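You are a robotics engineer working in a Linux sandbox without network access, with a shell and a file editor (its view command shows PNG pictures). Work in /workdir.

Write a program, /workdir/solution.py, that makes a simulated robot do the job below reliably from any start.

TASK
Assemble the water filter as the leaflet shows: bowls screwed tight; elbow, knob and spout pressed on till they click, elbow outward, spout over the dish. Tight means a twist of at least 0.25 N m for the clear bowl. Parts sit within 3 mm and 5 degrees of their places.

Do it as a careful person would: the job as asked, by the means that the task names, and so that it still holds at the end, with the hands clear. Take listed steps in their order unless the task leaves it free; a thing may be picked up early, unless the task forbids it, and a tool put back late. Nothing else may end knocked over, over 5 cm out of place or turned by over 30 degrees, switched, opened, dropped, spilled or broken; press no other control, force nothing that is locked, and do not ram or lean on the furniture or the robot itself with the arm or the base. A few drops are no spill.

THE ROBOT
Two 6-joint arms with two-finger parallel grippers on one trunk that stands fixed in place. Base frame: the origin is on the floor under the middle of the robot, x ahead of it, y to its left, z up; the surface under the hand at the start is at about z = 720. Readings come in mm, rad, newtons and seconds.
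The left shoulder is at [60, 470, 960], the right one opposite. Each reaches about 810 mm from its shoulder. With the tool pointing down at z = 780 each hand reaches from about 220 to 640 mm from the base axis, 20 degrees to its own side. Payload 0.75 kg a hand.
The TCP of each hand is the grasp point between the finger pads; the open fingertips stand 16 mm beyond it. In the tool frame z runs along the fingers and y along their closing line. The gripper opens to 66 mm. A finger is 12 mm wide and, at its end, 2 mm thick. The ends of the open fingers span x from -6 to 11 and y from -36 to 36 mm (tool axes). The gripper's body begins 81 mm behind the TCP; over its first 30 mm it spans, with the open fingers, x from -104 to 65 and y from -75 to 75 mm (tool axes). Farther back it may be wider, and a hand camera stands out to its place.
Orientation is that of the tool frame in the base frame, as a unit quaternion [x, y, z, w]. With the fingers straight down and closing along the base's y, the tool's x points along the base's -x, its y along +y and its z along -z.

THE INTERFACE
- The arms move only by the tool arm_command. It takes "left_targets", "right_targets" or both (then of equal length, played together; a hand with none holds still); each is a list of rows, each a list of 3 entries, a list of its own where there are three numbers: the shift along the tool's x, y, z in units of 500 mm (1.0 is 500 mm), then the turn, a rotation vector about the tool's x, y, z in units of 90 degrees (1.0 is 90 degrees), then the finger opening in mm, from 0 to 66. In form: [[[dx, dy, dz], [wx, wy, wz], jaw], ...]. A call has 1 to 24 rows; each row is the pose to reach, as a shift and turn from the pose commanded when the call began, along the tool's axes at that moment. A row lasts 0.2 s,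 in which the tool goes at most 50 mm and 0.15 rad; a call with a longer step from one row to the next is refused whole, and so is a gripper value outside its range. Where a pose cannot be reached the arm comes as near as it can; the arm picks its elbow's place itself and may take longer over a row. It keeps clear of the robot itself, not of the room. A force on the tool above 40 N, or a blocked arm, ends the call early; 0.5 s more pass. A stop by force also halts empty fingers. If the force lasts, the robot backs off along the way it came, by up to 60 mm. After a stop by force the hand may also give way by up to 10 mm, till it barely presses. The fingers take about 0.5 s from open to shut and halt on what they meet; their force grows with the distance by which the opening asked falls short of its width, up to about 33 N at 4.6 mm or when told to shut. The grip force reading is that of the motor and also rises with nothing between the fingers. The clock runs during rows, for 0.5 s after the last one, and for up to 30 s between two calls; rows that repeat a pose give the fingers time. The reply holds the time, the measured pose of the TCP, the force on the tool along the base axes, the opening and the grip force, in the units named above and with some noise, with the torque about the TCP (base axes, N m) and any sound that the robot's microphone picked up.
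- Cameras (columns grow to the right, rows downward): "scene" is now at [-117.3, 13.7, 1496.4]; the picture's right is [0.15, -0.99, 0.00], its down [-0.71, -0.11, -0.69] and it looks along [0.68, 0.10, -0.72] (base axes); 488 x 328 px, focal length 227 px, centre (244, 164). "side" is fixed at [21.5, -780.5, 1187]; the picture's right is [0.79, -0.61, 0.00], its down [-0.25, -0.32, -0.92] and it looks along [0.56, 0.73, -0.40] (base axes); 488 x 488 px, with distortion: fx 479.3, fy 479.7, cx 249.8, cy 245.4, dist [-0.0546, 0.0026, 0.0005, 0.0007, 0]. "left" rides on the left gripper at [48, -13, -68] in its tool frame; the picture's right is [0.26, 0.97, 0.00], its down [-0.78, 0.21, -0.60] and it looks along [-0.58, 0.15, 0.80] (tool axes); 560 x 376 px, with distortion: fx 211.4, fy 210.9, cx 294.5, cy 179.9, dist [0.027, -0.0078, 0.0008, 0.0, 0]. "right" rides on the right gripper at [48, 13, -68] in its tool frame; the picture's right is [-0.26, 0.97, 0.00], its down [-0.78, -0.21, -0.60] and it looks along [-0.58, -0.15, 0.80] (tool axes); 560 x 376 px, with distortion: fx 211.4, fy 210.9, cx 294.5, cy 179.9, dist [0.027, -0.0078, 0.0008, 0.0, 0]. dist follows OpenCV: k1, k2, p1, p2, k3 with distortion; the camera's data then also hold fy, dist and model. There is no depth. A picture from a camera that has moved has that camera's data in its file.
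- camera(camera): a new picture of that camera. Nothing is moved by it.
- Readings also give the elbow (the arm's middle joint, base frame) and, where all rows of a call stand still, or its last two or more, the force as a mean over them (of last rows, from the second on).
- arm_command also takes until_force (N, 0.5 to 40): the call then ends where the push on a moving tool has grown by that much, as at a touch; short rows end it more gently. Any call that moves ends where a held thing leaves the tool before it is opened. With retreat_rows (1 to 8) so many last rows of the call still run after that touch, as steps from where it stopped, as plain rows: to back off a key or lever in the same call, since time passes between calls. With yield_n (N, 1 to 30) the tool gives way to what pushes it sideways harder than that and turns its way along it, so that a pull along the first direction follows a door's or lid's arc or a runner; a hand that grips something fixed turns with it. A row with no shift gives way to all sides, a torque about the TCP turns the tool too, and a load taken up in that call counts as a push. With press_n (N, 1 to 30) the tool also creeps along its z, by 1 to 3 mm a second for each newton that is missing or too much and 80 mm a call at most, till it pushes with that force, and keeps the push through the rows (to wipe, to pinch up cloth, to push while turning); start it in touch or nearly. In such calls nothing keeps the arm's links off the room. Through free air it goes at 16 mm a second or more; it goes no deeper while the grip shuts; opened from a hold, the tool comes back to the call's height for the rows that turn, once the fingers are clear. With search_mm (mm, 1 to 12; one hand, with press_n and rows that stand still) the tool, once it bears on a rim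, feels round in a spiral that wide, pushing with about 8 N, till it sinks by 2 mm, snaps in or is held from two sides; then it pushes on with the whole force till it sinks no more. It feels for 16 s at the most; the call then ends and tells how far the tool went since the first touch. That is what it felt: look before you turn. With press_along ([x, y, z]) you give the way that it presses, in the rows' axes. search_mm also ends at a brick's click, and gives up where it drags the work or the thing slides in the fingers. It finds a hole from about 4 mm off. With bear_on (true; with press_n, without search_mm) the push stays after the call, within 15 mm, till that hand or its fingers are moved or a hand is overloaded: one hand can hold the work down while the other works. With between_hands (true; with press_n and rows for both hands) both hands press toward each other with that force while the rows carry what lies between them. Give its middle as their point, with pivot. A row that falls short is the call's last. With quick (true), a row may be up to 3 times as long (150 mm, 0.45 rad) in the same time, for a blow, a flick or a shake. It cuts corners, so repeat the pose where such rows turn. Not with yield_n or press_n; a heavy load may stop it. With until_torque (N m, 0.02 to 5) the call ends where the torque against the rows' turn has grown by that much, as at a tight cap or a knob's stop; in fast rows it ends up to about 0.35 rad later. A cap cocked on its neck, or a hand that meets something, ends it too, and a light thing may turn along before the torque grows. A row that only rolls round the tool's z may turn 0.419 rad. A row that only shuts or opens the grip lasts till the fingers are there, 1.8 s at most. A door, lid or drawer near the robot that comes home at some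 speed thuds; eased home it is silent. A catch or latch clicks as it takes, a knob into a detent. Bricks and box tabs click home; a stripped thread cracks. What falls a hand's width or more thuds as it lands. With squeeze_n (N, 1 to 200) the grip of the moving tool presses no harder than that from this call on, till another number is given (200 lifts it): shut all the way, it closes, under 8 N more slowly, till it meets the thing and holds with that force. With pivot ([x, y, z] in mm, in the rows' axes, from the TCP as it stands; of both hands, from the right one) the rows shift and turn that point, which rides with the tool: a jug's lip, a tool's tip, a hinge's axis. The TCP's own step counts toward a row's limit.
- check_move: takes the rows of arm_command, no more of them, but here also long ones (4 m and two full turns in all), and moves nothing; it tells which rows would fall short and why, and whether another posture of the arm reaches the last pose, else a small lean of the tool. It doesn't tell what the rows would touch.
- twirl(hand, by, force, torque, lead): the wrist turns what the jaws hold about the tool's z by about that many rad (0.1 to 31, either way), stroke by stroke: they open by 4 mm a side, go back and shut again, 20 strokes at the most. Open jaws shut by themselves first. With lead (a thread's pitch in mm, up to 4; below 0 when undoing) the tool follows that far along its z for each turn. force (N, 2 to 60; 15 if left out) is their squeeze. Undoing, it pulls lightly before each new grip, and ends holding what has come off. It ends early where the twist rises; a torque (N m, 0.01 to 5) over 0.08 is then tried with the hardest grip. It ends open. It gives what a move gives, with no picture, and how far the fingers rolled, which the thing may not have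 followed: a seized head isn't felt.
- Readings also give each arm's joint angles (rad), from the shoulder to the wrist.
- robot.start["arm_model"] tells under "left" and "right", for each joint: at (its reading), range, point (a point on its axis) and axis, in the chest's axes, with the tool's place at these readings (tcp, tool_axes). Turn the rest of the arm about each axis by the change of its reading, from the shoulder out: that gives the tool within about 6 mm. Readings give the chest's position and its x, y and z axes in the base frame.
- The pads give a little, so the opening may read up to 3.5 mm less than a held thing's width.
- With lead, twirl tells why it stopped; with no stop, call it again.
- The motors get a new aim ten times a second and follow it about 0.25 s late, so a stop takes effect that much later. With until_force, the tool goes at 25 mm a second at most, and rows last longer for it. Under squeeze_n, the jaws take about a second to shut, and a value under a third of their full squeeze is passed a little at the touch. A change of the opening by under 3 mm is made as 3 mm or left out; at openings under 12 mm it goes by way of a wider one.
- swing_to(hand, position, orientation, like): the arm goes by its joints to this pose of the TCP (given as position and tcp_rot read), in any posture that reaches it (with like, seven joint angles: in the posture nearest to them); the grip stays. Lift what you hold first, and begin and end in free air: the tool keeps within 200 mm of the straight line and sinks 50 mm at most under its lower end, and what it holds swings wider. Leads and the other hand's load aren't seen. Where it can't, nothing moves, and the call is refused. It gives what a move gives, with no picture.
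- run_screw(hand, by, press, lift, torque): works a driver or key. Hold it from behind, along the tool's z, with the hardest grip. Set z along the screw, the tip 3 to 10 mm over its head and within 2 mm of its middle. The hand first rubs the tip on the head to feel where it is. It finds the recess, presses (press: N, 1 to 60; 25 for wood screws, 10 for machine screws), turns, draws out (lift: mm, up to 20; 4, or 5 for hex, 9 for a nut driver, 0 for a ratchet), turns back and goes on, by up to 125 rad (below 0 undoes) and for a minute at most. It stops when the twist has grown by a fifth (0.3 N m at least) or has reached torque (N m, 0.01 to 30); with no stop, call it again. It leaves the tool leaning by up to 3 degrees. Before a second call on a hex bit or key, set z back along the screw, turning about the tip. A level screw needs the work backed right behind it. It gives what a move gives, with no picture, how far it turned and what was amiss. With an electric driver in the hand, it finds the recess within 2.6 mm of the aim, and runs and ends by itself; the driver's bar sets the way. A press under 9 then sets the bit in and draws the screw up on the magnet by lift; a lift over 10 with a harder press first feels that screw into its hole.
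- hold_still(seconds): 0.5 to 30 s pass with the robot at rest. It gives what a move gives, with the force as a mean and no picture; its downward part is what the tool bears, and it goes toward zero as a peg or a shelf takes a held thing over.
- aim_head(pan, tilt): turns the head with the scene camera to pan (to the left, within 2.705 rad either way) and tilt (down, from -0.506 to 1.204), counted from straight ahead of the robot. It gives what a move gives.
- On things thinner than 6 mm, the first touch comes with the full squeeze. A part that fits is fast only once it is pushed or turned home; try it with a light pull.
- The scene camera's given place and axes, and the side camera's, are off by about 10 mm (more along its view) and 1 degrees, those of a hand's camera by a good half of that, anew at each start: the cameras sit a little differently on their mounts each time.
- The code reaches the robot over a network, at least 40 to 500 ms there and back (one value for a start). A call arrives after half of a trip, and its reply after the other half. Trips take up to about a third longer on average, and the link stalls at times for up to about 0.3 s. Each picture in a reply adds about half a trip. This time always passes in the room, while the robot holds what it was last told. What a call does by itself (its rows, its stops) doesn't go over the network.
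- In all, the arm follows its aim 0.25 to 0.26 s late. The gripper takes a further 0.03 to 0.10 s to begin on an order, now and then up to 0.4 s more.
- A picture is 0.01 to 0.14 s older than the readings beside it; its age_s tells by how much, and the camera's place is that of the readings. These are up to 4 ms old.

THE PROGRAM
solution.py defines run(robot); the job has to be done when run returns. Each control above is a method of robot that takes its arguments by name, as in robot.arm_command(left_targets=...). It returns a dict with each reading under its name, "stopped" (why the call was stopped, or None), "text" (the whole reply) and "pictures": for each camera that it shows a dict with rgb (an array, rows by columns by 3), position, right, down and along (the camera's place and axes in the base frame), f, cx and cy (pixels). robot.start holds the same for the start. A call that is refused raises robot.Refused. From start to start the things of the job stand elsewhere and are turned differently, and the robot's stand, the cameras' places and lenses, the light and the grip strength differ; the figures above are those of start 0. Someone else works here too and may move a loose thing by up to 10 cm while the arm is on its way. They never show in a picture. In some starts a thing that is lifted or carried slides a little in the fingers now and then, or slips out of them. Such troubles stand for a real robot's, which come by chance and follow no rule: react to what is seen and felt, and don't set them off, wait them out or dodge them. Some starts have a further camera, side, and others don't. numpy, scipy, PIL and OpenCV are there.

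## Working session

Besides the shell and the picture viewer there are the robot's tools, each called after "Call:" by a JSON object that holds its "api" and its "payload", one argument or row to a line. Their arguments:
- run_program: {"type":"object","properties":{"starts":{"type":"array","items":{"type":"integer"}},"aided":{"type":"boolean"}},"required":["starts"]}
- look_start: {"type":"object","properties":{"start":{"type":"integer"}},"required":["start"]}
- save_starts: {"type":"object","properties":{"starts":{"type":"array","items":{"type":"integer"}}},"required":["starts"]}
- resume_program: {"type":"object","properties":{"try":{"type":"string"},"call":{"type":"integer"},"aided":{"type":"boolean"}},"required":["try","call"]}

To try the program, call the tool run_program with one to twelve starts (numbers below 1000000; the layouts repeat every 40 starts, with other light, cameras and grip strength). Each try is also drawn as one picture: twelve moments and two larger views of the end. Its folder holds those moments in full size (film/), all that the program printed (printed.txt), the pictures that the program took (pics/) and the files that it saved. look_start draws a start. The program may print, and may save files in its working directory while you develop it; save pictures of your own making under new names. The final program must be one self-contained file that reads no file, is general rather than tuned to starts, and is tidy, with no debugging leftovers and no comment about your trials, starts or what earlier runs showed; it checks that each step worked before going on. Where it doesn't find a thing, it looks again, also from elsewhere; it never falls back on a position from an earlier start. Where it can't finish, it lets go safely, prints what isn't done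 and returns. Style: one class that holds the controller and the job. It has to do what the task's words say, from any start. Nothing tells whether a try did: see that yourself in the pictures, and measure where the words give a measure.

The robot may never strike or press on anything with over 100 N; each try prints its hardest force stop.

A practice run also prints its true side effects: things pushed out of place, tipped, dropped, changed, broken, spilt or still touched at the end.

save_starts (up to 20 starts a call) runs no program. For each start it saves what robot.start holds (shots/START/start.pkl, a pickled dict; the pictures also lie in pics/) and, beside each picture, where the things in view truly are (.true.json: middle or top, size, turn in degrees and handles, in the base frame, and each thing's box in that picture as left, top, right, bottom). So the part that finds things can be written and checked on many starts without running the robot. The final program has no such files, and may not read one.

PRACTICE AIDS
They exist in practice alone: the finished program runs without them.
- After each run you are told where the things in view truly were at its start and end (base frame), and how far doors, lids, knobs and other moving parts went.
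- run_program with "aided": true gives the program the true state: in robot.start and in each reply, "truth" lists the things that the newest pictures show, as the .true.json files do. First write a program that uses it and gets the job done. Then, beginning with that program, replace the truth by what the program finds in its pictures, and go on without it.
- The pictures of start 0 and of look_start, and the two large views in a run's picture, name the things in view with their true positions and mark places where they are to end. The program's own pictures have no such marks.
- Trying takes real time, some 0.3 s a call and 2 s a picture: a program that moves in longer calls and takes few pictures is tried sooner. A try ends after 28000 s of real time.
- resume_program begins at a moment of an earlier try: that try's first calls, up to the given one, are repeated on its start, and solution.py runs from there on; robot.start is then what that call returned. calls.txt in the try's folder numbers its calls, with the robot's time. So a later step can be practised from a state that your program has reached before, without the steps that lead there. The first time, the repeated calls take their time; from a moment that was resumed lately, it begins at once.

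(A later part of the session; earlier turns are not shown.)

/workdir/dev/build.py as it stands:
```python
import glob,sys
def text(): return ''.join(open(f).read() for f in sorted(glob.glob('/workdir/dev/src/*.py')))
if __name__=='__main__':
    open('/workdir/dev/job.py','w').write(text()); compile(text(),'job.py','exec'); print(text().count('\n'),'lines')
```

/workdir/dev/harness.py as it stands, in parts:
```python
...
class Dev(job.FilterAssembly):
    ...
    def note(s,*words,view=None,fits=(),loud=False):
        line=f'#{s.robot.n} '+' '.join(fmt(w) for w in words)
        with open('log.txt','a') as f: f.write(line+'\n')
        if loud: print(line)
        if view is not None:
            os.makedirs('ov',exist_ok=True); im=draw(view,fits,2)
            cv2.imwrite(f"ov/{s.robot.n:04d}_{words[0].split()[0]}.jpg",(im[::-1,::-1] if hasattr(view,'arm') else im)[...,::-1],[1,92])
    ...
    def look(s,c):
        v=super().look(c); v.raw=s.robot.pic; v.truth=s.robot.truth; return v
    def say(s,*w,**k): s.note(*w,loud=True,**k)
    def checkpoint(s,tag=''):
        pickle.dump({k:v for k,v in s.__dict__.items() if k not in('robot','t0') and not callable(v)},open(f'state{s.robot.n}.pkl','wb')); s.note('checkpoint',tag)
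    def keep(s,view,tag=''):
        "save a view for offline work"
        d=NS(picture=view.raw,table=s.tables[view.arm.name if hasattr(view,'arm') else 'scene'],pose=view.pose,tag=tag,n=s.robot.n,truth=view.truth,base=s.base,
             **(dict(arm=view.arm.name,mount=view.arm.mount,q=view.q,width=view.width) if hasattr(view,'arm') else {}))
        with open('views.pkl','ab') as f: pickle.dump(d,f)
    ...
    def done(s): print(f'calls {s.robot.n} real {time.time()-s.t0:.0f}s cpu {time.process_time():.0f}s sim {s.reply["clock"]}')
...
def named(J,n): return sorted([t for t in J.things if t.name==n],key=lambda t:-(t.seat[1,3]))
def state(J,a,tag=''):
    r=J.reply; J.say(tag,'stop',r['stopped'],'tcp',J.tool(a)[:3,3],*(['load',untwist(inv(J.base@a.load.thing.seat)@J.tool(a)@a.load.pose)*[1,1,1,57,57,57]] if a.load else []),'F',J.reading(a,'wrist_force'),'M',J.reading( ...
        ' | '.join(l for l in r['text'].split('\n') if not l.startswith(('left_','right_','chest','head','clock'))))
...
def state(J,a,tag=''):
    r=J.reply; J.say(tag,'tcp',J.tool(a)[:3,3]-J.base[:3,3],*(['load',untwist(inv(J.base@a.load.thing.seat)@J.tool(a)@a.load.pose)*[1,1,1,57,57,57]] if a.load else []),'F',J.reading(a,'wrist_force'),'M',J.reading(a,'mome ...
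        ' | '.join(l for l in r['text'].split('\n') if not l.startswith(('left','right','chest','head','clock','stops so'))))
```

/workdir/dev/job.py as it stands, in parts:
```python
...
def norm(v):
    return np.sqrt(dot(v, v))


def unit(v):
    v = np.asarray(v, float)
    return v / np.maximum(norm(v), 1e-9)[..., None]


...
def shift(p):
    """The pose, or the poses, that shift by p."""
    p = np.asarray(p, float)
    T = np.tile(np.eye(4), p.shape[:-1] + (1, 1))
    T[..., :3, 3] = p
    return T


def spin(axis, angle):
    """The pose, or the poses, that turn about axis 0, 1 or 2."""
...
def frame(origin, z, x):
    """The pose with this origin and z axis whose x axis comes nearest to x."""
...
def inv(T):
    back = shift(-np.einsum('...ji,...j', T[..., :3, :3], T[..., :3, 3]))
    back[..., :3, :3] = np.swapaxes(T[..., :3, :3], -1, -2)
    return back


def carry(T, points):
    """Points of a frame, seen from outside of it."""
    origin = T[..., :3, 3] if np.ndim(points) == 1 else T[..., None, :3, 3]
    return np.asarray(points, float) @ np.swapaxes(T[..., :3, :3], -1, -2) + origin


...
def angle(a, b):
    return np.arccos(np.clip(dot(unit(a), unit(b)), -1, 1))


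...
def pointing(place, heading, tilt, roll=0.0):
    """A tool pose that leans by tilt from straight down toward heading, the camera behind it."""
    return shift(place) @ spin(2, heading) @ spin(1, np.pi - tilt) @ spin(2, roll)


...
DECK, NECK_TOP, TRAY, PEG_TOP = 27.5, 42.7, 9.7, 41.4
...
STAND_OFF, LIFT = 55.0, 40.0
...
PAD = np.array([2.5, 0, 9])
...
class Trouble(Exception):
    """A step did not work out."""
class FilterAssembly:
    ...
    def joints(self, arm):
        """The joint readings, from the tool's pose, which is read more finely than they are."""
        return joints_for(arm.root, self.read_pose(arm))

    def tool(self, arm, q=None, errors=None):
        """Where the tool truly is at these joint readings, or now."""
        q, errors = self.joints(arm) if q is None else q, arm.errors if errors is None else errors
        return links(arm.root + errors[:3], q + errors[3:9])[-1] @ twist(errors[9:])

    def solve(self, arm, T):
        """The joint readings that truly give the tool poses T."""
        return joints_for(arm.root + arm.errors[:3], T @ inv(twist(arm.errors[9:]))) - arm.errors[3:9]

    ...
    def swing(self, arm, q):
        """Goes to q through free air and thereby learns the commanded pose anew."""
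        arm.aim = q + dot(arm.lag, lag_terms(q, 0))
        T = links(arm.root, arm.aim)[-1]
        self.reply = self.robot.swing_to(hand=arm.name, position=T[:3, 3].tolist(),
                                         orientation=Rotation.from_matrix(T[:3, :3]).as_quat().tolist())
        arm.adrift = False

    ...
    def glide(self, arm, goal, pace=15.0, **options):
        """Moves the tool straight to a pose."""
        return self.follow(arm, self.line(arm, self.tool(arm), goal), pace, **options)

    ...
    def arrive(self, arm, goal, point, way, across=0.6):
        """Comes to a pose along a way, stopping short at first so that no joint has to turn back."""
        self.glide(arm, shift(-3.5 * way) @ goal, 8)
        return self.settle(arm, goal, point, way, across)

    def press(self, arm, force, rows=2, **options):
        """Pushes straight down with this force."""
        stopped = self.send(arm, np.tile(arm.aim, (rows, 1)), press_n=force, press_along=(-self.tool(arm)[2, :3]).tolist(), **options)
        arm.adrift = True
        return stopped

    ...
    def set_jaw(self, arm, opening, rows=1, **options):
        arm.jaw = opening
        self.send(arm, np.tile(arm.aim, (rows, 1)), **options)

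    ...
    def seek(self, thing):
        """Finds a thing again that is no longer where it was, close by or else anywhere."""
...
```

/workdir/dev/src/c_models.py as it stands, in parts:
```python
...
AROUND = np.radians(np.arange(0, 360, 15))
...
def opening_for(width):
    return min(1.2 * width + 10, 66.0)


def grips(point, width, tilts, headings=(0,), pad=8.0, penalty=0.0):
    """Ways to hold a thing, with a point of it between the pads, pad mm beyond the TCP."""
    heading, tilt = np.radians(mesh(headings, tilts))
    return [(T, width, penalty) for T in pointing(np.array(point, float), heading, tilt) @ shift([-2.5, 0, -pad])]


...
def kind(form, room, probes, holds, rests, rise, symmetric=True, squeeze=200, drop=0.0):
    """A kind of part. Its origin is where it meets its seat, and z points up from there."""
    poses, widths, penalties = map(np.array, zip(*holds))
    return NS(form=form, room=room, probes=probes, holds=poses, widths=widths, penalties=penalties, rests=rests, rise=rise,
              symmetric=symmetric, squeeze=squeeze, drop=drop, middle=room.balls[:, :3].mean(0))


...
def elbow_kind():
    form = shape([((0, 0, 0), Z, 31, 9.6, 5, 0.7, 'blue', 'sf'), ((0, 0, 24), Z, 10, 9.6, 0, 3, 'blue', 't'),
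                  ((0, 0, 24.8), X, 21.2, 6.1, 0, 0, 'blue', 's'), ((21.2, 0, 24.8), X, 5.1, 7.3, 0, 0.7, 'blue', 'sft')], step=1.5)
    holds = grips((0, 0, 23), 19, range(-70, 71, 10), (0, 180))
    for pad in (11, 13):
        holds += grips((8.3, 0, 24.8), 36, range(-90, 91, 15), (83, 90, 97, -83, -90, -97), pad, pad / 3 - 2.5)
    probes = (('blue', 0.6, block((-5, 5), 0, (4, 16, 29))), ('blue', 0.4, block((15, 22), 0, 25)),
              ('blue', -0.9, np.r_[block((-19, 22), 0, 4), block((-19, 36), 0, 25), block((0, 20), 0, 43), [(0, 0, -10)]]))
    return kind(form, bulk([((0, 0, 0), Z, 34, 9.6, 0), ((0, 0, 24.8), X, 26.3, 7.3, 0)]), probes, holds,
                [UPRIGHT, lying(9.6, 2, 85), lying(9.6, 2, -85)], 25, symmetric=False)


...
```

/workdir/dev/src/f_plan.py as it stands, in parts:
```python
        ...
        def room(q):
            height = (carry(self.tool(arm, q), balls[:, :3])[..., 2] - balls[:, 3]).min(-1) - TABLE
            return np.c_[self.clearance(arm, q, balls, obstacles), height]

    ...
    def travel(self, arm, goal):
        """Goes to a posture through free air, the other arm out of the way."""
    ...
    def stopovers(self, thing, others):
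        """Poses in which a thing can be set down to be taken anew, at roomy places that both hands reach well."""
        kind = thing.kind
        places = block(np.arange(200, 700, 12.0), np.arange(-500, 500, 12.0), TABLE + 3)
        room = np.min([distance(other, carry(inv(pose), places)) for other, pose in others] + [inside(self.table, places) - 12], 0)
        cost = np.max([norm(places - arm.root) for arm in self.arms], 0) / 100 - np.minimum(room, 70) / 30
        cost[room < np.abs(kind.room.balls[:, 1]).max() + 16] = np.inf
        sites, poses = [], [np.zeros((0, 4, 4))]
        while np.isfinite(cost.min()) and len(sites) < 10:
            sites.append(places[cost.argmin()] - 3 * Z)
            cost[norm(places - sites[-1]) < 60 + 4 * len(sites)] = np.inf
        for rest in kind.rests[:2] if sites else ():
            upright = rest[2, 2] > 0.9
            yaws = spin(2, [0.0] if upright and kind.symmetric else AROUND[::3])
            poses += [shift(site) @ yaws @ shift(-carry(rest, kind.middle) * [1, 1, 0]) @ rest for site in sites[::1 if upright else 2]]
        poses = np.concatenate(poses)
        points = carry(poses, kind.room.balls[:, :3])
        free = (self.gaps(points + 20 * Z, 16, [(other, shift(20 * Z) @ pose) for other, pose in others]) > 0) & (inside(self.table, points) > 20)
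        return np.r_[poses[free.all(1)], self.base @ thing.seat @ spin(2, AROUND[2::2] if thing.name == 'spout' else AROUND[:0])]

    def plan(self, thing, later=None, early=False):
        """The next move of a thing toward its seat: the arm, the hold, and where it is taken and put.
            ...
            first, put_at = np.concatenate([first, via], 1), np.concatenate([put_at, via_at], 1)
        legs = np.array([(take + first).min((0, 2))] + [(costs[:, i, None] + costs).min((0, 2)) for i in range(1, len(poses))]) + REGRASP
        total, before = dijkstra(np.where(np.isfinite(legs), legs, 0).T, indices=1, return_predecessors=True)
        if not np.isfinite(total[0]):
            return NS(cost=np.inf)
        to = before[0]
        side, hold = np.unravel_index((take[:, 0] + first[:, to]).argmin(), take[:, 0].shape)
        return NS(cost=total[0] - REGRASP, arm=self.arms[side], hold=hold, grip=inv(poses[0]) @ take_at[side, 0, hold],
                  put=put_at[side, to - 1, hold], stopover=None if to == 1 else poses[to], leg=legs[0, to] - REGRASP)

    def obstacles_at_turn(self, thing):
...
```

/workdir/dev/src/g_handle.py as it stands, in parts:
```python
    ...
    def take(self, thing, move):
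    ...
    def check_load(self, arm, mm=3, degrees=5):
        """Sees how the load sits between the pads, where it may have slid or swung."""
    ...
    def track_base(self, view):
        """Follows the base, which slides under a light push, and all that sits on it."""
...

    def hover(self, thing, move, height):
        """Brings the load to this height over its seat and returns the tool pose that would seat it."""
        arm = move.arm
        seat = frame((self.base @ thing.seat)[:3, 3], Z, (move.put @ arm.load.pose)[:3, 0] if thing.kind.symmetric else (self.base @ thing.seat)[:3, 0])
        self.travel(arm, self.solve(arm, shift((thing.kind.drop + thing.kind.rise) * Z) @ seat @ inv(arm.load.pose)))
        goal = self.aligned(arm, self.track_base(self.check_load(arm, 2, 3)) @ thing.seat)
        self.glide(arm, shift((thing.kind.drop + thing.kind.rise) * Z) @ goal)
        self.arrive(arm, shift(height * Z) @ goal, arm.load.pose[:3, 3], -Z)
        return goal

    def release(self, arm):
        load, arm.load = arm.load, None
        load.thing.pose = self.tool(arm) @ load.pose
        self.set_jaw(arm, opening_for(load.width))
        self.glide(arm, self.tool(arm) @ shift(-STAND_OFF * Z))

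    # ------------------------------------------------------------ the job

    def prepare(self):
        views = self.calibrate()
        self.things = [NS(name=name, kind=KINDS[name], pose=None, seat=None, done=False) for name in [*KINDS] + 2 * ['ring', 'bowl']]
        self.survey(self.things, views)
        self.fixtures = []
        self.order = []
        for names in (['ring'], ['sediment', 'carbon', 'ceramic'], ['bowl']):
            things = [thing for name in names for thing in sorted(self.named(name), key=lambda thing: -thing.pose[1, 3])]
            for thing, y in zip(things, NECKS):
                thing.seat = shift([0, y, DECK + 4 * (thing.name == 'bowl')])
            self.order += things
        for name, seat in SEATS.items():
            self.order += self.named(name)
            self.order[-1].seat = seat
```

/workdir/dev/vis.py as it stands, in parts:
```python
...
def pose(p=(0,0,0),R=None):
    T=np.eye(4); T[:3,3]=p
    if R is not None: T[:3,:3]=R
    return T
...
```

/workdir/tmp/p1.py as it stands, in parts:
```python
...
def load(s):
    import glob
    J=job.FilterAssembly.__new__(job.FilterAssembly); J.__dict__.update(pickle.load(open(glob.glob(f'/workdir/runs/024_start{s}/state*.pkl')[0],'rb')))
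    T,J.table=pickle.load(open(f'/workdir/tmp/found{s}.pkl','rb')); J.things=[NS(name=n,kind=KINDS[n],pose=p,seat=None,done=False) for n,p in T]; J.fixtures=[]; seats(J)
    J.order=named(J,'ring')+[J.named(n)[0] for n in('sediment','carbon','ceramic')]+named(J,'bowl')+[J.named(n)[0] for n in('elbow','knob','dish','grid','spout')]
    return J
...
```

```bash
cd /workdir; python3 - <<'E'
s=open('dev/src/c_models.py').read()
s=s.replace("return min(1.2 * width + 10, 66.0)","return min(width + 11.5, 66.0)")
s=s.replace("""    for pad in (11, 13):
        holds += grips((8.3, 0, 24.8), 36, range(-90, 91, 15), (83, 90, 97, -83, -90, -97), pad, pad / 3 - 2.5)""",
"""    for pad in (11, 13):
        holds += grips((8.3, 0, 24.8), 36, range(-120, 121, 15), (83, 90, 97, -83, -90, -97), pad, pad / 3 - 2.5)
        for turn in np.radians((85, 95, -85, -95)):
            end_to_end = grips((0, 0, 0), 34, range(-45, 46, 15), (0, 180), pad, pad / 3 - 2)
            holds += [(shift(17 * Z) @ spin(0, turn) @ T, *rest) for T, *rest in end_to_end]""")
open('dev/src/c_models.py','w').write(s)
s=open('dev/src/f_plan.py').read()
i=s.index("        cost = np.max([norm(places - arm.root)"); j=s.index("        poses = np.concatenate(poses)")
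s=s[:i]+'''        room[room < np.abs(kind.room.balls[:, 1]).max() + 16] = -np.inf
        away, sites = np.array([norm(places - arm.root) for arm in self.arms]), []
        near = np.abs(away.min(0) - 500) + norm(places - thing.pose[:3, 3]) / 4
        for cost in 6 * [away.max(0), near]:
            best = np.argmin(cost - 3 * np.minimum(room, 100 if cost is near else 60))
            if room[best] > 0:
                sites.append(places[best] - 3 * Z)
                room[norm(places - places[best]) < 70] = -np.inf
        poses = [np.zeros((0, 4, 4))]
        for rest in kind.rests[:3]:
            upright = rest[2, 2] > 0.9
            if upright or rest[2, kind.symmetric * 2:3] @ thing.pose[2, kind.symmetric * 2:3] > (-0.1 if kind.symmetric else 0.5):
                yaws = spin(2, [0.0] if upright and kind.symmetric else AROUND[::2])
                poses += [shift(site) @ yaws @ shift(-carry(rest, kind.middle) * [1, 1, 0]) @ rest for site in sites[:12 if len(yaws) == 1 else 7]]
'''+s[j:]
s=s.replace("""            if upright or rest[2, kind.symmetric * 2:3] @ thing.pose[2, kind.symmetric * 2:3] > (-0.1 if kind.symmetric else 0.5):
""","""            if upright or abs(thing.pose[2, 2]) < 0.5 and (kind.symmetric or rest[2, 1] * thing.pose[2, 1] > 0):
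""")
s=s.replace("for rest in kind.rests[:3]:","for rest in kind.rests[:2 if thing.name == 'spout' else 3]:")
open('dev/src/f_plan.py','w').write(s)
E
python3 dev/build.py; python3 tmp/p1.py
```

```text
1307 lines
49 early elb 21.5>17.6 R4.0(16,13) rin:L4.0(40,40) bow:NONE elb:R8.4(47,45)L2.4(45,45) 10s
50 early bow inf>6.5 L2.9(32,13) elb:R3.7(3,3)R5.2(32,60)L2.2(45,45) 11s
58 early kno inf>9.2 R4.9(30,30) bow:L4.6(35,75)R0.9(40,40) elb:R4.0(3,3)R5.0(32,60)L0.8(30,30) spo:R1.4(45,65)R1.6(35,35) 14s
61 elb:R5.2(29,28)L3.9(47,45)L0.6(10,10) spo:R1.4(25,65)R1.7(35,35) 11s
71 early spo 10.6>8.8 R4.6(17,80) rin:L3.7(30,30) bow:L0.4(7,8)L1.1(22,70) elb:R3.0(38,45)L6.3(45,45) 13s
40 bow:L1.7(30,2)L1.2(32,60) elb:R6.0(32,60)R0.5(0,0)L3.1(40,40) spo:R4.1(23,80)R1.7(35,35) 11s
43 early kno inf>5.7 R2.0(20,20) elb:R8.1(47,45)L0.8(30,30) spo:R4.0(28,65)R0.7(50,50) 12s
59 bow:L4.6(54,45) bow:L0.5(8,8)L1.3(44,50) elb:R4.1(43,45)L0.7(20,20) spo:R1.9(9,2)R1.9(42,50)R0.8(50,50) 18s
55 bow:L3.6(20,80) bow:L3.1(32,13)L1.2(32,60) elb:R7.6(44,45)L0.8(20,20) spo:NONE 13s
44 bow:L1.5(30,2)R1.0(32,60) bow:L0.9(19,13)R0.9(32,60) elb:R4.9(15,13)L4.1(32,60)L0.6(10,10) spo:R1.4(1,2)R1.9(27,65)R1.0(50,50) 17s
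78 cer:L0.2(0,0)R0.7(40,40) bow:L0.4(3,2)R0.9(22,70) elb:R4.5(33,60)L0.8(30,30) spo:R5.4(44,50) 13s
69 elb:R3.7(6,6)R6.5(47,45)L0.8(30,30) spo:R1.4(23,65)R1.7(35,35) 11s
```

```bash
cd /workdir; python3 - <<'E'
s=open('dev/src/g_handle.py').read()
i=s.index('    def hover'); j=s.index('    def release')
s=s[:i]+'''    def hover(self, move, height):
        """Brings the load to this height over where it is to go, and returns the tool pose that would put it there."""
        arm, thing = move.arm, move.arm.load.thing
        kind, place = thing.kind, self.base @ thing.seat if move.stopover is None else move.stopover
        place = frame(place[:3, 3], place[:3, 2], (move.put @ arm.load.pose if kind.symmetric else place)[:3, 0])
        seat, above = inv(self.base) @ place, shift((kind.drop + kind.rise if move.on_base else LIFT) * Z)
        self.travel(arm, self.solve(arm, above @ place @ inv(arm.load.pose)))
        view = self.check_load(arm, 2, 3)
        goal = (self.track_base(view) @ seat if move.on_base else place) @ inv(arm.load.pose)
        self.glide(arm, above @ goal)
        if height is not None:
            self.arrive(arm, shift(height * Z) @ goal, arm.load.pose[:3, 3], -Z, 0.6 if move.on_base else 2)
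        return goal

'''+s[j:]
s=s.replace('''        self.set_jaw(arm, opening_for(load.width))
        self.glide(arm, self.tool(arm) @ shift(-STAND_OFF * Z))
''','''        self.set_jaw(arm, opening_for(load.width))
        self.glide(arm, self.tool(arm) @ shift(-STAND_OFF * Z))
        self.swing(arm, self.joints(arm))

    def set_down(self, move):
        self.hover(move, PEG_TOP - DECK + 7 if move.on_base else 8)
        self.press(move.arm, 2, 6)
        self.release(move.arm)

    def hook_ring(self, move):
        """Hooks the ring's far side over the neck, draws it snug and levels it."""
        arm = move.arm
        goal = self.hover(move, None)
        centre = (goal @ arm.load.pose)[:3, 3]
        held = unit((carry(goal, PAD) - centre) * [1, 1, 0])
        far = frame(centre - 25 * held, Z, held)
        stages = [far @ shift([-slack, 0, NECK_TOP - DECK + height]) @ spin(1, -np.radians(tilt)) @ inv(far) @ goal
                  for tilt, height, slack in ((10, 5, 2.5), (10, -3, 2.5), (10, -3, -2), (4, -3, -2))]
        self.arrive(arm, stages[0], arm.load.pose[:3, 3], -Z)
        for stage in stages[1:]:
            self.glide(arm, stage, 3)
        arm.load = None
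        self.set_jaw(arm, 12)
        self.glide(arm, shift(LIFT * Z) @ self.tool(arm))
''')
open('dev/src/g_handle.py','w').write(s)
s=open('dev/src/f_plan.py').read()
s=s.replace("stopover=None if to == 1 else poses[to], leg=","stopover=None if to == 1 else poses[to],\n                  on_base=norm(poses[to, :2, 3] - poses[1, :2, 3]) < 1, leg=")
open('dev/src/f_plan.py','w').write(s)
E
python3 dev/build.py
cat >> dev/harness.py <<'E'
def rel(J,names):
    "truth of the things in the newest picture, relative to the base's origin"
    b=[t for t in J.robot.truth if 'base' in t['name']]
    if not b: return 'no base'
    b=b[0]; B=shift([*b['centre'][:2],720])@spin(2,np.radians(b['yaw']+90))
    return f"base {b['centre'][:2]} {b['yaw']} "+' '.join(f"{t['name'].split()[-1]}{carry(inv(B),np.array(t['centre'])).round().astype(int).tolist()} y{t['yaw']:.0f} t{t['tilt']}" for t in J.robot.truth if any(n in t['name'] for n in names) and norm(carry(inv(B),np.array(t['centre']))[:1])<45 and abs(carry(inv(B),np.array(t['centre']))[1])<230)
def fetch(J,th):
    "take the thing, via stopovers, until the move to its seat is next"
    for k in range(8):
        m=J.plan(th)
        if not np.isfinite(m.cost): raise Trouble('no plan')
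        J.note('plan',th.name,m.arm.name,m.cost,m.leg,m.hold,np.degrees(angle(m.put[:3,2],-Z)),m.stopover is None)
        try:
            J.take(th,m)
            if m.stopover is None: return m
            J.set_down(m); state(J,m.arm,'set down')
        except Trouble as e:
            J.say('trouble',e); m.arm.load=None; J.seek(th)
    raise Trouble('gave up')
E
cat > solution.py <<'E'
import sys; sys.path.insert(0,'/workdir/dev')
from harness import *
def tb(J,a,*n):
    v=J.look(a); J.note('pic',view=v); J.keep(v); J.say('   ',rel(J,n)); return v
def run(robot):
    s=int(os.getcwd().split('start')[-1]); J=Dev(robot); J.prepare(); J.checkpoint('surveyed')
    if s%40 in(19,27):
        th=J.order[0]; m=fetch(J,th); a=m.arm; J.hook_ring(m); th.done=True; J.track_base(tb(J,a,'ring'))
        th=J.order[3]; m=fetch(J,th); a=m.arm; J.hover(m,30); J.press(a,6,search_mm=4); state(J,a,'candle'); J.release(a); th.done=True; J.track_base(tb(J,a,'candle'))
        th=J.order[6]; m=fetch(J,th); a=m.arm; g=J.hover(m,99); state(J,a,'hover')
        J.arrive(a,shift(60*Z)@g,a.load.pose[:3,3],-Z,1); J.arrive(a,shift(20*Z)@g,a.load.pose[:3,3],-Z); state(J,a,'low'); tb(J,a,'bowl')
        J.press(a,5,search_mm=3); state(J,a,'search'); J.release(a); J.track_base(tb(J,a,'bowl'))
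        seat=J.base@th.seat; th.pose=shift(8*Z)@seat; a.jaw=66
        T=pointing(seat[:3,3]+96*Z,-0.8,0)@shift([-2.5,0,0]); J.travel(a,J.solve(a,shift(50*Z)@T)); B0=J.base; T=J.track_base(tb(J,a,'bowl'))@inv(B0)@T
        J.arrive(a,T,8*Z,-Z); state(J,a,'top'); J.checkpoint('top')
        for i in range(4):
            J.reply=J.robot.twirl(hand=a.name,by=3.14,force=15,torque=0.3,lead=3); state(J,a,'twirl'); tb(J,a,'bowl')
    else:
        for n,h,f in(('knob',21,25),('dish',14,5),('grid',12,5),('spout',21,25),('elbow',21,25)):
          try:
            th=J.named(n)[0]; m=fetch(J,th); a=m.arm; J.hover(m,h); state(J,a,n); tb(J,a,n)
            J.press(a,5,search_mm=3); state(J,a,'search')
            if f>5: tb(J,a,n); J.press(a,f,10); state(J,a,'press')
            J.release(a); th.done=True; J.track_base(tb(J,a,n))
          except Trouble as e: J.say('FAILED',n,e); break
    J.done()
E
```

```text
1334 lines
```

Call:
{"api": "run_program", "payload": {
  "starts": [99,67,62,77],
  "aided": true
}}

```text
start 99: the program crashed; ended at 135 s after 102 calls; force stops 0; side effects: none; picture: runs/025_start99/film.png
truly, at the start (base frame, mm): red seal ring middle [267.0, 170.0, 734.0], turned -90.0 degrees; sediment candle middle [550.0, 463.0, 767.0], turned -118.0 degrees; red seal ring middle [264.0, 86.0, 734.0], turned -93.0 degrees; carbon candle middle [400.0, 476.0, 767.0], turned 145.0 degrees; red seal ring middle [264.0, 3.0, 734.0], turned -90.0 degrees; ceramic candle middle [316.0, 445.0, 767.0], turned 94.0 degrees; drip dish middle [282.0, -368.0, 732.0], turned 24.0 degrees; drip grid middle [572.0, -274.0, 727.0], turned 63.0 degrees; clear bowl middle [382.0, 365.0, 769.0], turned -63.0 degrees; clear bowl middle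 [260.0, 271.0, 748.0], turned -175.0 degrees; clear bowl middle [209.0, 418.0, 748.0], turned 88.0 degrees; blue inlet elbow middle [241.0, -284.0, 729.0], turned 155.0 degrees; green knob middle [391.0, -237.0, 730.0], turned -162.0 degrees; chrome spout middle [468.0, -376.0, 730.0], turned -114.0 degrees; leaflet middle [585.0, 176.0, 853.0], turned -77.0 degrees; filter base middle [375.0, 52.0, 746.0], turned -90.0 degrees
truly, at the end (base frame, mm): red seal ring middle [267.0, 170.0, 734.0], turned -90.0 degrees; sediment candle middle [550.0, 463.0, 767.0], turned -118.0 degrees; red seal ring middle [264.0, 86.0, 734.0], turned -93.0 degrees; carbon candle middle [400.0, 476.0, 767.0], turned 145.0 degrees; red seal ring middle [264.0, 3.0, 734.0], turned -90.0 degrees; ceramic candle middle [316.0, 445.0, 767.0], turned 94.0 degrees; drip dish middle [282.0, -368.0, 732.0], turned 24.0 degrees; drip grid middle [572.0, -274.0, 727.0], turned 63.0 degrees; clear bowl middle [382.0, 365.0, 769.0], turned -63.0 degrees; clear bowl middle [260.0, 271.0, 748.0], turned -175.0 degrees; clear bowl middle [209.0, 418.0, 748.0], turned 88.0 degrees; blue inlet elbow middle [241.0, -284.0, 729.0], turned 155.0 degrees; green knob middle [391.0, -237.0, 730.0], turned -162.0 degrees; chrome spout middle [468.0, -376.0, 730.0], turned -114.0 degrees; leaflet middle [585.0, 176.0, 853.0], turned -77.0 degrees; filter base middle [375.0, 52.0, 746.0], turned -90.0 degrees
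Traceback (most recent call last):
  File "solution.py", line 6, in run
    s=int(os.getcwd().split('start')[-1]); J=Dev(robot); J.prepare(); J.checkpoint('surveyed')
                                                         ~~~~~~~~~^^
  File "/workdir/dev/job.py", line 1324, in prepare
    self.survey(self.things, views)
    ~~~~~~~~~~~^^^^^^^^^^^^^^^^^^^^
  File "/workdir/dev/job.py", line 1014, in survey
    views = views or [view for arm in self.arms for view in self.overview(arm)]
                                                            ~~~~~~~~~~~~~^^^^^
  File "/workdir/dev/job.py", line 913, in overview
    self.travel(arm, self.solve(arm, pointing([x, y * arm.side, z], heading * arm.side, tilt)))
    ~~~~~~~~~~~^^^^^^^^^^^^^^^^^^^^^^^^^^^^^^^^^^^^^^^^^^^^^^^^^^^^^^^^^^^^^^^^^^^^^^^^^^^^^^^^
  File "/workdir/dev/job.py", line 1117, in travel
    if self.follow(arm, self.route(arm, goal), 30 if arm.load else 42, afresh=not arm.adrift):
       ~~~~~~~~~~~^^^^^^^^^^^^^^^^^^^^^^^^^^^^^^^^^^^^^^^^^^^^^^^^^^^^^^^^^^^^^^^^^^^^^^^^^^^
  File "/workdir/dev/harness.py", line 36, in follow
    q0,aim0,tr0=s.joints(arm),arm.aim.copy(),arm.trend.copy(); r=super().follow(arm,path,*a,**k)
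                                                                 ~~~~~~~~~~~~~~^^^^^^^^^^^^^^^^^
  File "/workdir/dev/job.py", line 754, in follow
    stopped = self.send(arm, aims[1:] + (arm.aim - aims[0]) * (1 - fade), **options)
  File "/workdir/dev/job.py", line 728, in send
    self.reply = self.robot.arm_command(**{arm.name + '_targets': rows}, **options)
                 ~~~~~~~~~~~~~~~~~~~~~~^^^^^^^^^^^^^^^^^^^^^^^^^^^^^^^^^^^^^^^^^^^^
  File "/workdir/dev/harness.py", line 9, in call
    t=time.time(); r=f(**kw); s.n+=1; s.wait+=time.time()-t
                     ~^^^^^^
Refused: row 4 steps farther than a row can; nothing moved

start 67: the program crashed; ended at 51 s after 36 calls; force stops 0; side effects: none; picture: runs/025_start67/film.png
truly, at the start (base frame, mm): red seal ring middle [268.0, 121.0, 734.0], turned -90.0 degrees; sediment candle middle [381.0, 492.0, 767.0], turned -74.0 degrees; red seal ring middle [264.0, 40.0, 734.0], turned -90.0 degrees; carbon candle middle [291.0, 436.0, 767.0], turned -91.0 degrees; red seal ring middle [263.0, -53.0, 734.0], turned -88.0 degrees; ceramic candle middle [424.0, 274.0, 767.0], turned 120.0 degrees; drip dish middle [410.0, -272.0, 732.0], turned -114.0 degrees; drip grid middle [563.0, -307.0, 727.0], turned 84.0 degrees; clear bowl middle [262.0, 301.0, 748.0], turned 131.0 degrees; clear bowl middle [424.0, 364.0, 748.0], turned 17.0 degrees; clear bowl middle [634.0, 301.0, 748.0], turned 57.0 degrees; blue inlet elbow middle [343.0, -275.0, 729.0], turned 93.0 degrees; green knob middle [496.0, -120.0, 730.0], turned 170.0 degrees; chrome spout middle [428.0, -424.0, 733.0], turned 164.0 degrees; filter base middle [375.0, 2.0, 746.0], turned -90.0 degrees; leaflet middle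 [666.0, -22.0, 853.0], turned -79.0 degrees
truly, at the end (base frame, mm): red seal ring middle [268.0, 121.0, 734.0], turned -90.0 degrees; sediment candle middle [381.0, 492.0, 767.0], turned -74.0 degrees; red seal ring middle [264.0, 40.0, 734.0], turned -90.0 degrees; carbon candle middle [291.0, 436.0, 767.0], turned -91.0 degrees; red seal ring middle [263.0, -53.0, 734.0], turned -88.0 degrees; ceramic candle middle [424.0, 274.0, 767.0], turned 120.0 degrees; drip dish middle [410.0, -272.0, 732.0], turned -114.0 degrees; drip grid middle [563.0, -307.0, 727.0], turned 84.0 degrees; clear bowl middle [262.0, 301.0, 748.0], turned 131.0 degrees; clear bowl middle [424.0, 364.0, 748.0], turned 17.0 degrees; clear bowl middle [634.0, 301.0, 748.0], turned 57.0 degrees; blue inlet elbow middle [343.0, -275.0, 729.0], turned 93.0 degrees; green knob middle [496.0, -120.0, 730.0], turned 170.0 degrees; chrome spout middle [428.0, -424.0, 733.0], turned 164.0 degrees; leaflet middle [666.0, -22.0, 853.0], turned -79.0 degrees; filter base middle [375.0, 2.0, 746.0], turned -90.0 degrees
Traceback (most recent call last):
  File "solution.py", line 6, in run
    s=int(os.getcwd().split('start')[-1]); J=Dev(robot); J.prepare(); J.checkpoint('surveyed')
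                                                         ~~~~~~~~~^^
  File "/workdir/dev/job.py", line 1322, in prepare
    views = self.calibrate()
  File "/workdir/dev/job.py", line 926, in calibrate
    views += self.overview(arm)
             ~~~~~~~~~~~~~^^^^^
  File "/workdir/dev/job.py", line 913, in overview
    self.travel(arm, self.solve(arm, pointing([x, y * arm.side, z], heading * arm.side, tilt)))
    ~~~~~~~~~~~^^^^^^^^^^^^^^^^^^^^^^^^^^^^^^^^^^^^^^^^^^^^^^^^^^^^^^^^^^^^^^^^^^^^^^^^^^^^^^^^
  File "/workdir/dev/job.py", line 1117, in travel
    if self.follow(arm, self.route(arm, goal), 30 if arm.load else 42, afresh=not arm.adrift):
       ~~~~~~~~~~~^^^^^^^^^^^^^^^^^^^^^^^^^^^^^^^^^^^^^^^^^^^^^^^^^^^^^^^^^^^^^^^^^^^^^^^^^^^
  File "/workdir/dev/harness.py", line 36, in follow
    q0,aim0,tr0=s.joints(arm),arm.aim.copy(),arm.trend.copy(); r=super().follow(arm,path,*a,**k)
                                                                 ~~~~~~~~~~~~~~^^^^^^^^^^^^^^^^^
  File "/workdir/dev/job.py", line 754, in follow
    stopped = self.send(arm, aims[1:] + (arm.aim - aims[0]) * (1 - fade), **options)
  File "/workdir/dev/job.py", line 728, in send
    self.reply = self.robot.arm_command(**{arm.name + '_targets': rows}, **options)
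                 ~~~~~~~~~~~~~~~~~~~~~~^^^^^^^^^^^^^^^^^^^^^^^^^^^^^^^^^^^^^^^^^^^^
  File "/workdir/dev/harness.py", line 9, in call
    t=time.time(); r=f(**kw); s.n+=1; s.wait+=time.time()-t
                     ~^^^^^^
Refused: row 3 steps farther than a row can; nothing moved

start 62: the program crashed; ended at 163 s after 104 calls; force stops 0; side effects: none; picture: runs/025_start62/film.png
truly, at the start (base frame, mm): red seal ring middle [268.0, 182.0, 734.0], turned -89.0 degrees; sediment candle middle [536.0, 496.0, 767.0], turned 127.0 degrees; red seal ring middle [262.0, 94.0, 734.0], turned -89.0 degrees; carbon candle middle [313.0, 448.0, 767.0], turned -134.0 degrees; red seal ring middle [260.0, 0.0, 734.0], turned -89.0 degrees; ceramic candle middle [286.0, 336.0, 767.0], turned 158.0 degrees; drip dish middle [542.0, -244.0, 732.0], turned 164.0 degrees; drip grid middle [260.0, -131.0, 727.0], turned 141.0 degrees; clear bowl middle [553.0, 374.0, 748.0], turned 113.0 degrees; clear bowl middle [415.0, 497.0, 748.0], turned 172.0 degrees; clear bowl middle [394.0, 381.0, 748.0], turned -87.0 degrees; blue inlet elbow middle [378.0, -387.0, 729.0], turned -116.0 degrees; green knob middle [472.0, -65.0, 730.0], turned -115.0 degrees; chrome spout middle [266.0, -299.0, 730.0], turned 173.0 degrees; filter base middle [375.0, 52.0, 746.0], turned -90.0 degrees; leaflet middle [667.0, 72.0, 853.0], turned -100.0 degrees
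truly, at the end (base frame, mm): red seal ring middle [268.0, 182.0, 734.0], turned -89.0 degrees; sediment candle middle [536.0, 496.0, 767.0], turned 127.0 degrees; red seal ring middle [262.0, 94.0, 734.0], turned -89.0 degrees; carbon candle middle [313.0, 448.0, 767.0], turned -134.0 degrees; red seal ring middle [260.0, 0.0, 734.0], turned -89.0 degrees; ceramic candle middle [286.0, 336.0, 767.0], turned 158.0 degrees; drip dish middle [542.0, -244.0, 732.0], turned 164.0 degrees; drip grid middle [260.0, -131.0, 727.0], turned 141.0 degrees; clear bowl middle [553.0, 374.0, 748.0], turned 113.0 degrees; clear bowl middle [415.0, 497.0, 748.0], turned 172.0 degrees; clear bowl middle [394.0, 381.0, 748.0], turned -87.0 degrees; blue inlet elbow middle [378.0, -387.0, 729.0], turned -116.0 degrees; green knob middle [472.0, -65.0, 730.0], turned -115.0 degrees; chrome spout middle [266.0, -299.0, 730.0], turned 173.0 degrees; leaflet middle [667.0, 72.0, 853.0], turned -100.0 degrees; filter base middle [375.0, 52.0, 746.0], turned -90.0 degrees
Traceback (most recent call last):
  File "solution.py", line 6, in run
    s=int(os.getcwd().split('start')[-1]); J=Dev(robot); J.prepare(); J.checkpoint('surveyed')
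                                                         ~~~~~~~~~^^
  File "/workdir/dev/job.py", line 1324, in prepare
    self.survey(self.things, views)
    ~~~~~~~~~~~^^^^^^^^^^^^^^^^^^^^
  File "/workdir/dev/job.py", line 1014, in survey
    views = views or [view for arm in self.arms for view in self.overview(arm)]
                                                            ~~~~~~~~~~~~~^^^^^
  File "/workdir/dev/job.py", line 913, in overview
    self.travel(arm, self.solve(arm, pointing([x, y * arm.side, z], heading * arm.side, tilt)))
    ~~~~~~~~~~~^^^^^^^^^^^^^^^^^^^^^^^^^^^^^^^^^^^^^^^^^^^^^^^^^^^^^^^^^^^^^^^^^^^^^^^^^^^^^^^^
  File "/workdir/dev/job.py", line 1117, in travel
    if self.follow(arm, self.route(arm, goal), 30 if arm.load else 42, afresh=not arm.adrift):
       ~~~~~~~~~~~^^^^^^^^^^^^^^^^^^^^^^^^^^^^^^^^^^^^^^^^^^^^^^^^^^^^^^^^^^^^^^^^^^^^^^^^^^^
  File "/workdir/dev/harness.py", line 36, in follow
    q0,aim0,tr0=s.joints(arm),arm.aim.copy(),arm.trend.copy(); r=super().follow(arm,path,*a,**k)
                                                                 ~~~~~~~~~~~~~~^^^^^^^^^^^^^^^^^
  File "/workdir/dev/job.py", line 754, in follow
    stopped = self.send(arm, aims[1:] + (arm.aim - aims[0]) * (1 - fade), **options)
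  File "/workdir/dev/job.py", line 728, in send
    self.reply = self.robot.arm_command(**{arm.name + '_targets': rows}, **options)
                 ~~~~~~~~~~~~~~~~~~~~~~^^^^^^^^^^^^^^^^^^^^^^^^^^^^^^^^^^^^^^^^^^^^
  File "/workdir/dev/harness.py", line 9, in call
    t=time.time(); r=f(**kw); s.n+=1; s.wait+=time.time()-t
                     ~^^^^^^
Refused: row 4 steps farther than a row can; nothing moved

start 77: the program crashed; ended at 231 s after 174 calls; force stops 0; side effects: none; picture: runs/025_start77/film.png
truly, at the start (base frame, mm): red seal ring middle [314.0, 177.0, 734.0], turned -90.0 degrees; sediment candle middle [344.0, 544.0, 767.0], turned -142.0 degrees; red seal ring middle [315.0, 85.0, 734.0], turned -86.0 degrees; carbon candle middle [534.0, 115.0, 767.0], turned 151.0 degrees; red seal ring middle [312.0, 5.0, 734.0], turned -87.0 degrees; ceramic candle middle [303.0, 280.0, 767.0], turned -58.0 degrees; drip dish middle [290.0, -105.0, 732.0], turned 10.0 degrees; drip grid middle [385.0, -336.0, 727.0], turned 20.0 degrees; clear bowl middle [469.0, 536.0, 748.0], turned -142.0 degrees; clear bowl middle [362.0, 381.0, 748.0], turned -37.0 degrees; clear bowl middle [642.0, 296.0, 748.0], turned 89.0 degrees; blue inlet elbow middle [295.0, -228.0, 729.0], turned 51.0 degrees; green knob middle [376.0, -228.0, 730.0], turned -94.0 degrees; chrome spout middle [542.0, -336.0, 730.0], turned -91.0 degrees; filter base middle [425.0, 52.0, 746.0], turned -90.0 degrees; leaflet middle [712.0, -13.0, 853.0], turned -90.0 degrees
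truly, at the end (base frame, mm): red seal ring middle [314.0, 177.0, 734.0], turned -90.0 degrees; sediment candle middle [344.0, 544.0, 767.0], turned -142.0 degrees; red seal ring middle [315.0, 85.0, 734.0], turned -86.0 degrees; carbon candle middle [534.0, 115.0, 767.0], turned 151.0 degrees; red seal ring middle [312.0, 5.0, 734.0], turned -87.0 degrees; ceramic candle middle [303.0, 280.0, 767.0], turned -58.0 degrees; drip dish middle [290.0, -105.0, 732.0], turned 10.0 degrees; drip grid middle [385.0, -336.0, 727.0], turned 20.0 degrees; clear bowl middle [469.0, 536.0, 748.0], turned -142.0 degrees; clear bowl middle [362.0, 381.0, 748.0], turned -37.0 degrees; clear bowl middle [642.0, 296.0, 748.0], turned 89.0 degrees; blue inlet elbow middle [295.0, -228.0, 729.0], turned 51.0 degrees; green knob middle [376.0, -228.0, 730.0], turned -94.0 degrees; chrome spout middle [542.0, -336.0, 730.0], turned -91.0 degrees
Traceback (most recent call last):
  File "solution.py", line 6, in run
    s=int(os.getcwd().split('start')[-1]); J=Dev(robot); J.prepare(); J.checkpoint('surveyed')
                                                         ~~~~~~~~~^^
  File "/workdir/dev/job.py", line 1328, in prepare
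    things = [thing for name in names for thing in sorted(self.named(name), key=lambda thing: -thing.pose[1, 3])]
                                                   ~~~~~~^^^^^^^^^^^^^^^^^^^^^^^^^^^^^^^^^^^^^^^^^^^^^^^^^^^^^^^
  File "/workdir/dev/job.py", line 1328, in <lambda>
    things = [thing for name in names for thing in sorted(self.named(name), key=lambda thing: -thing.pose[1, 3])]
                                                                                               ~~~~~~~~~~^^^^^^
TypeError: 'NoneType' object is not subscriptable
```

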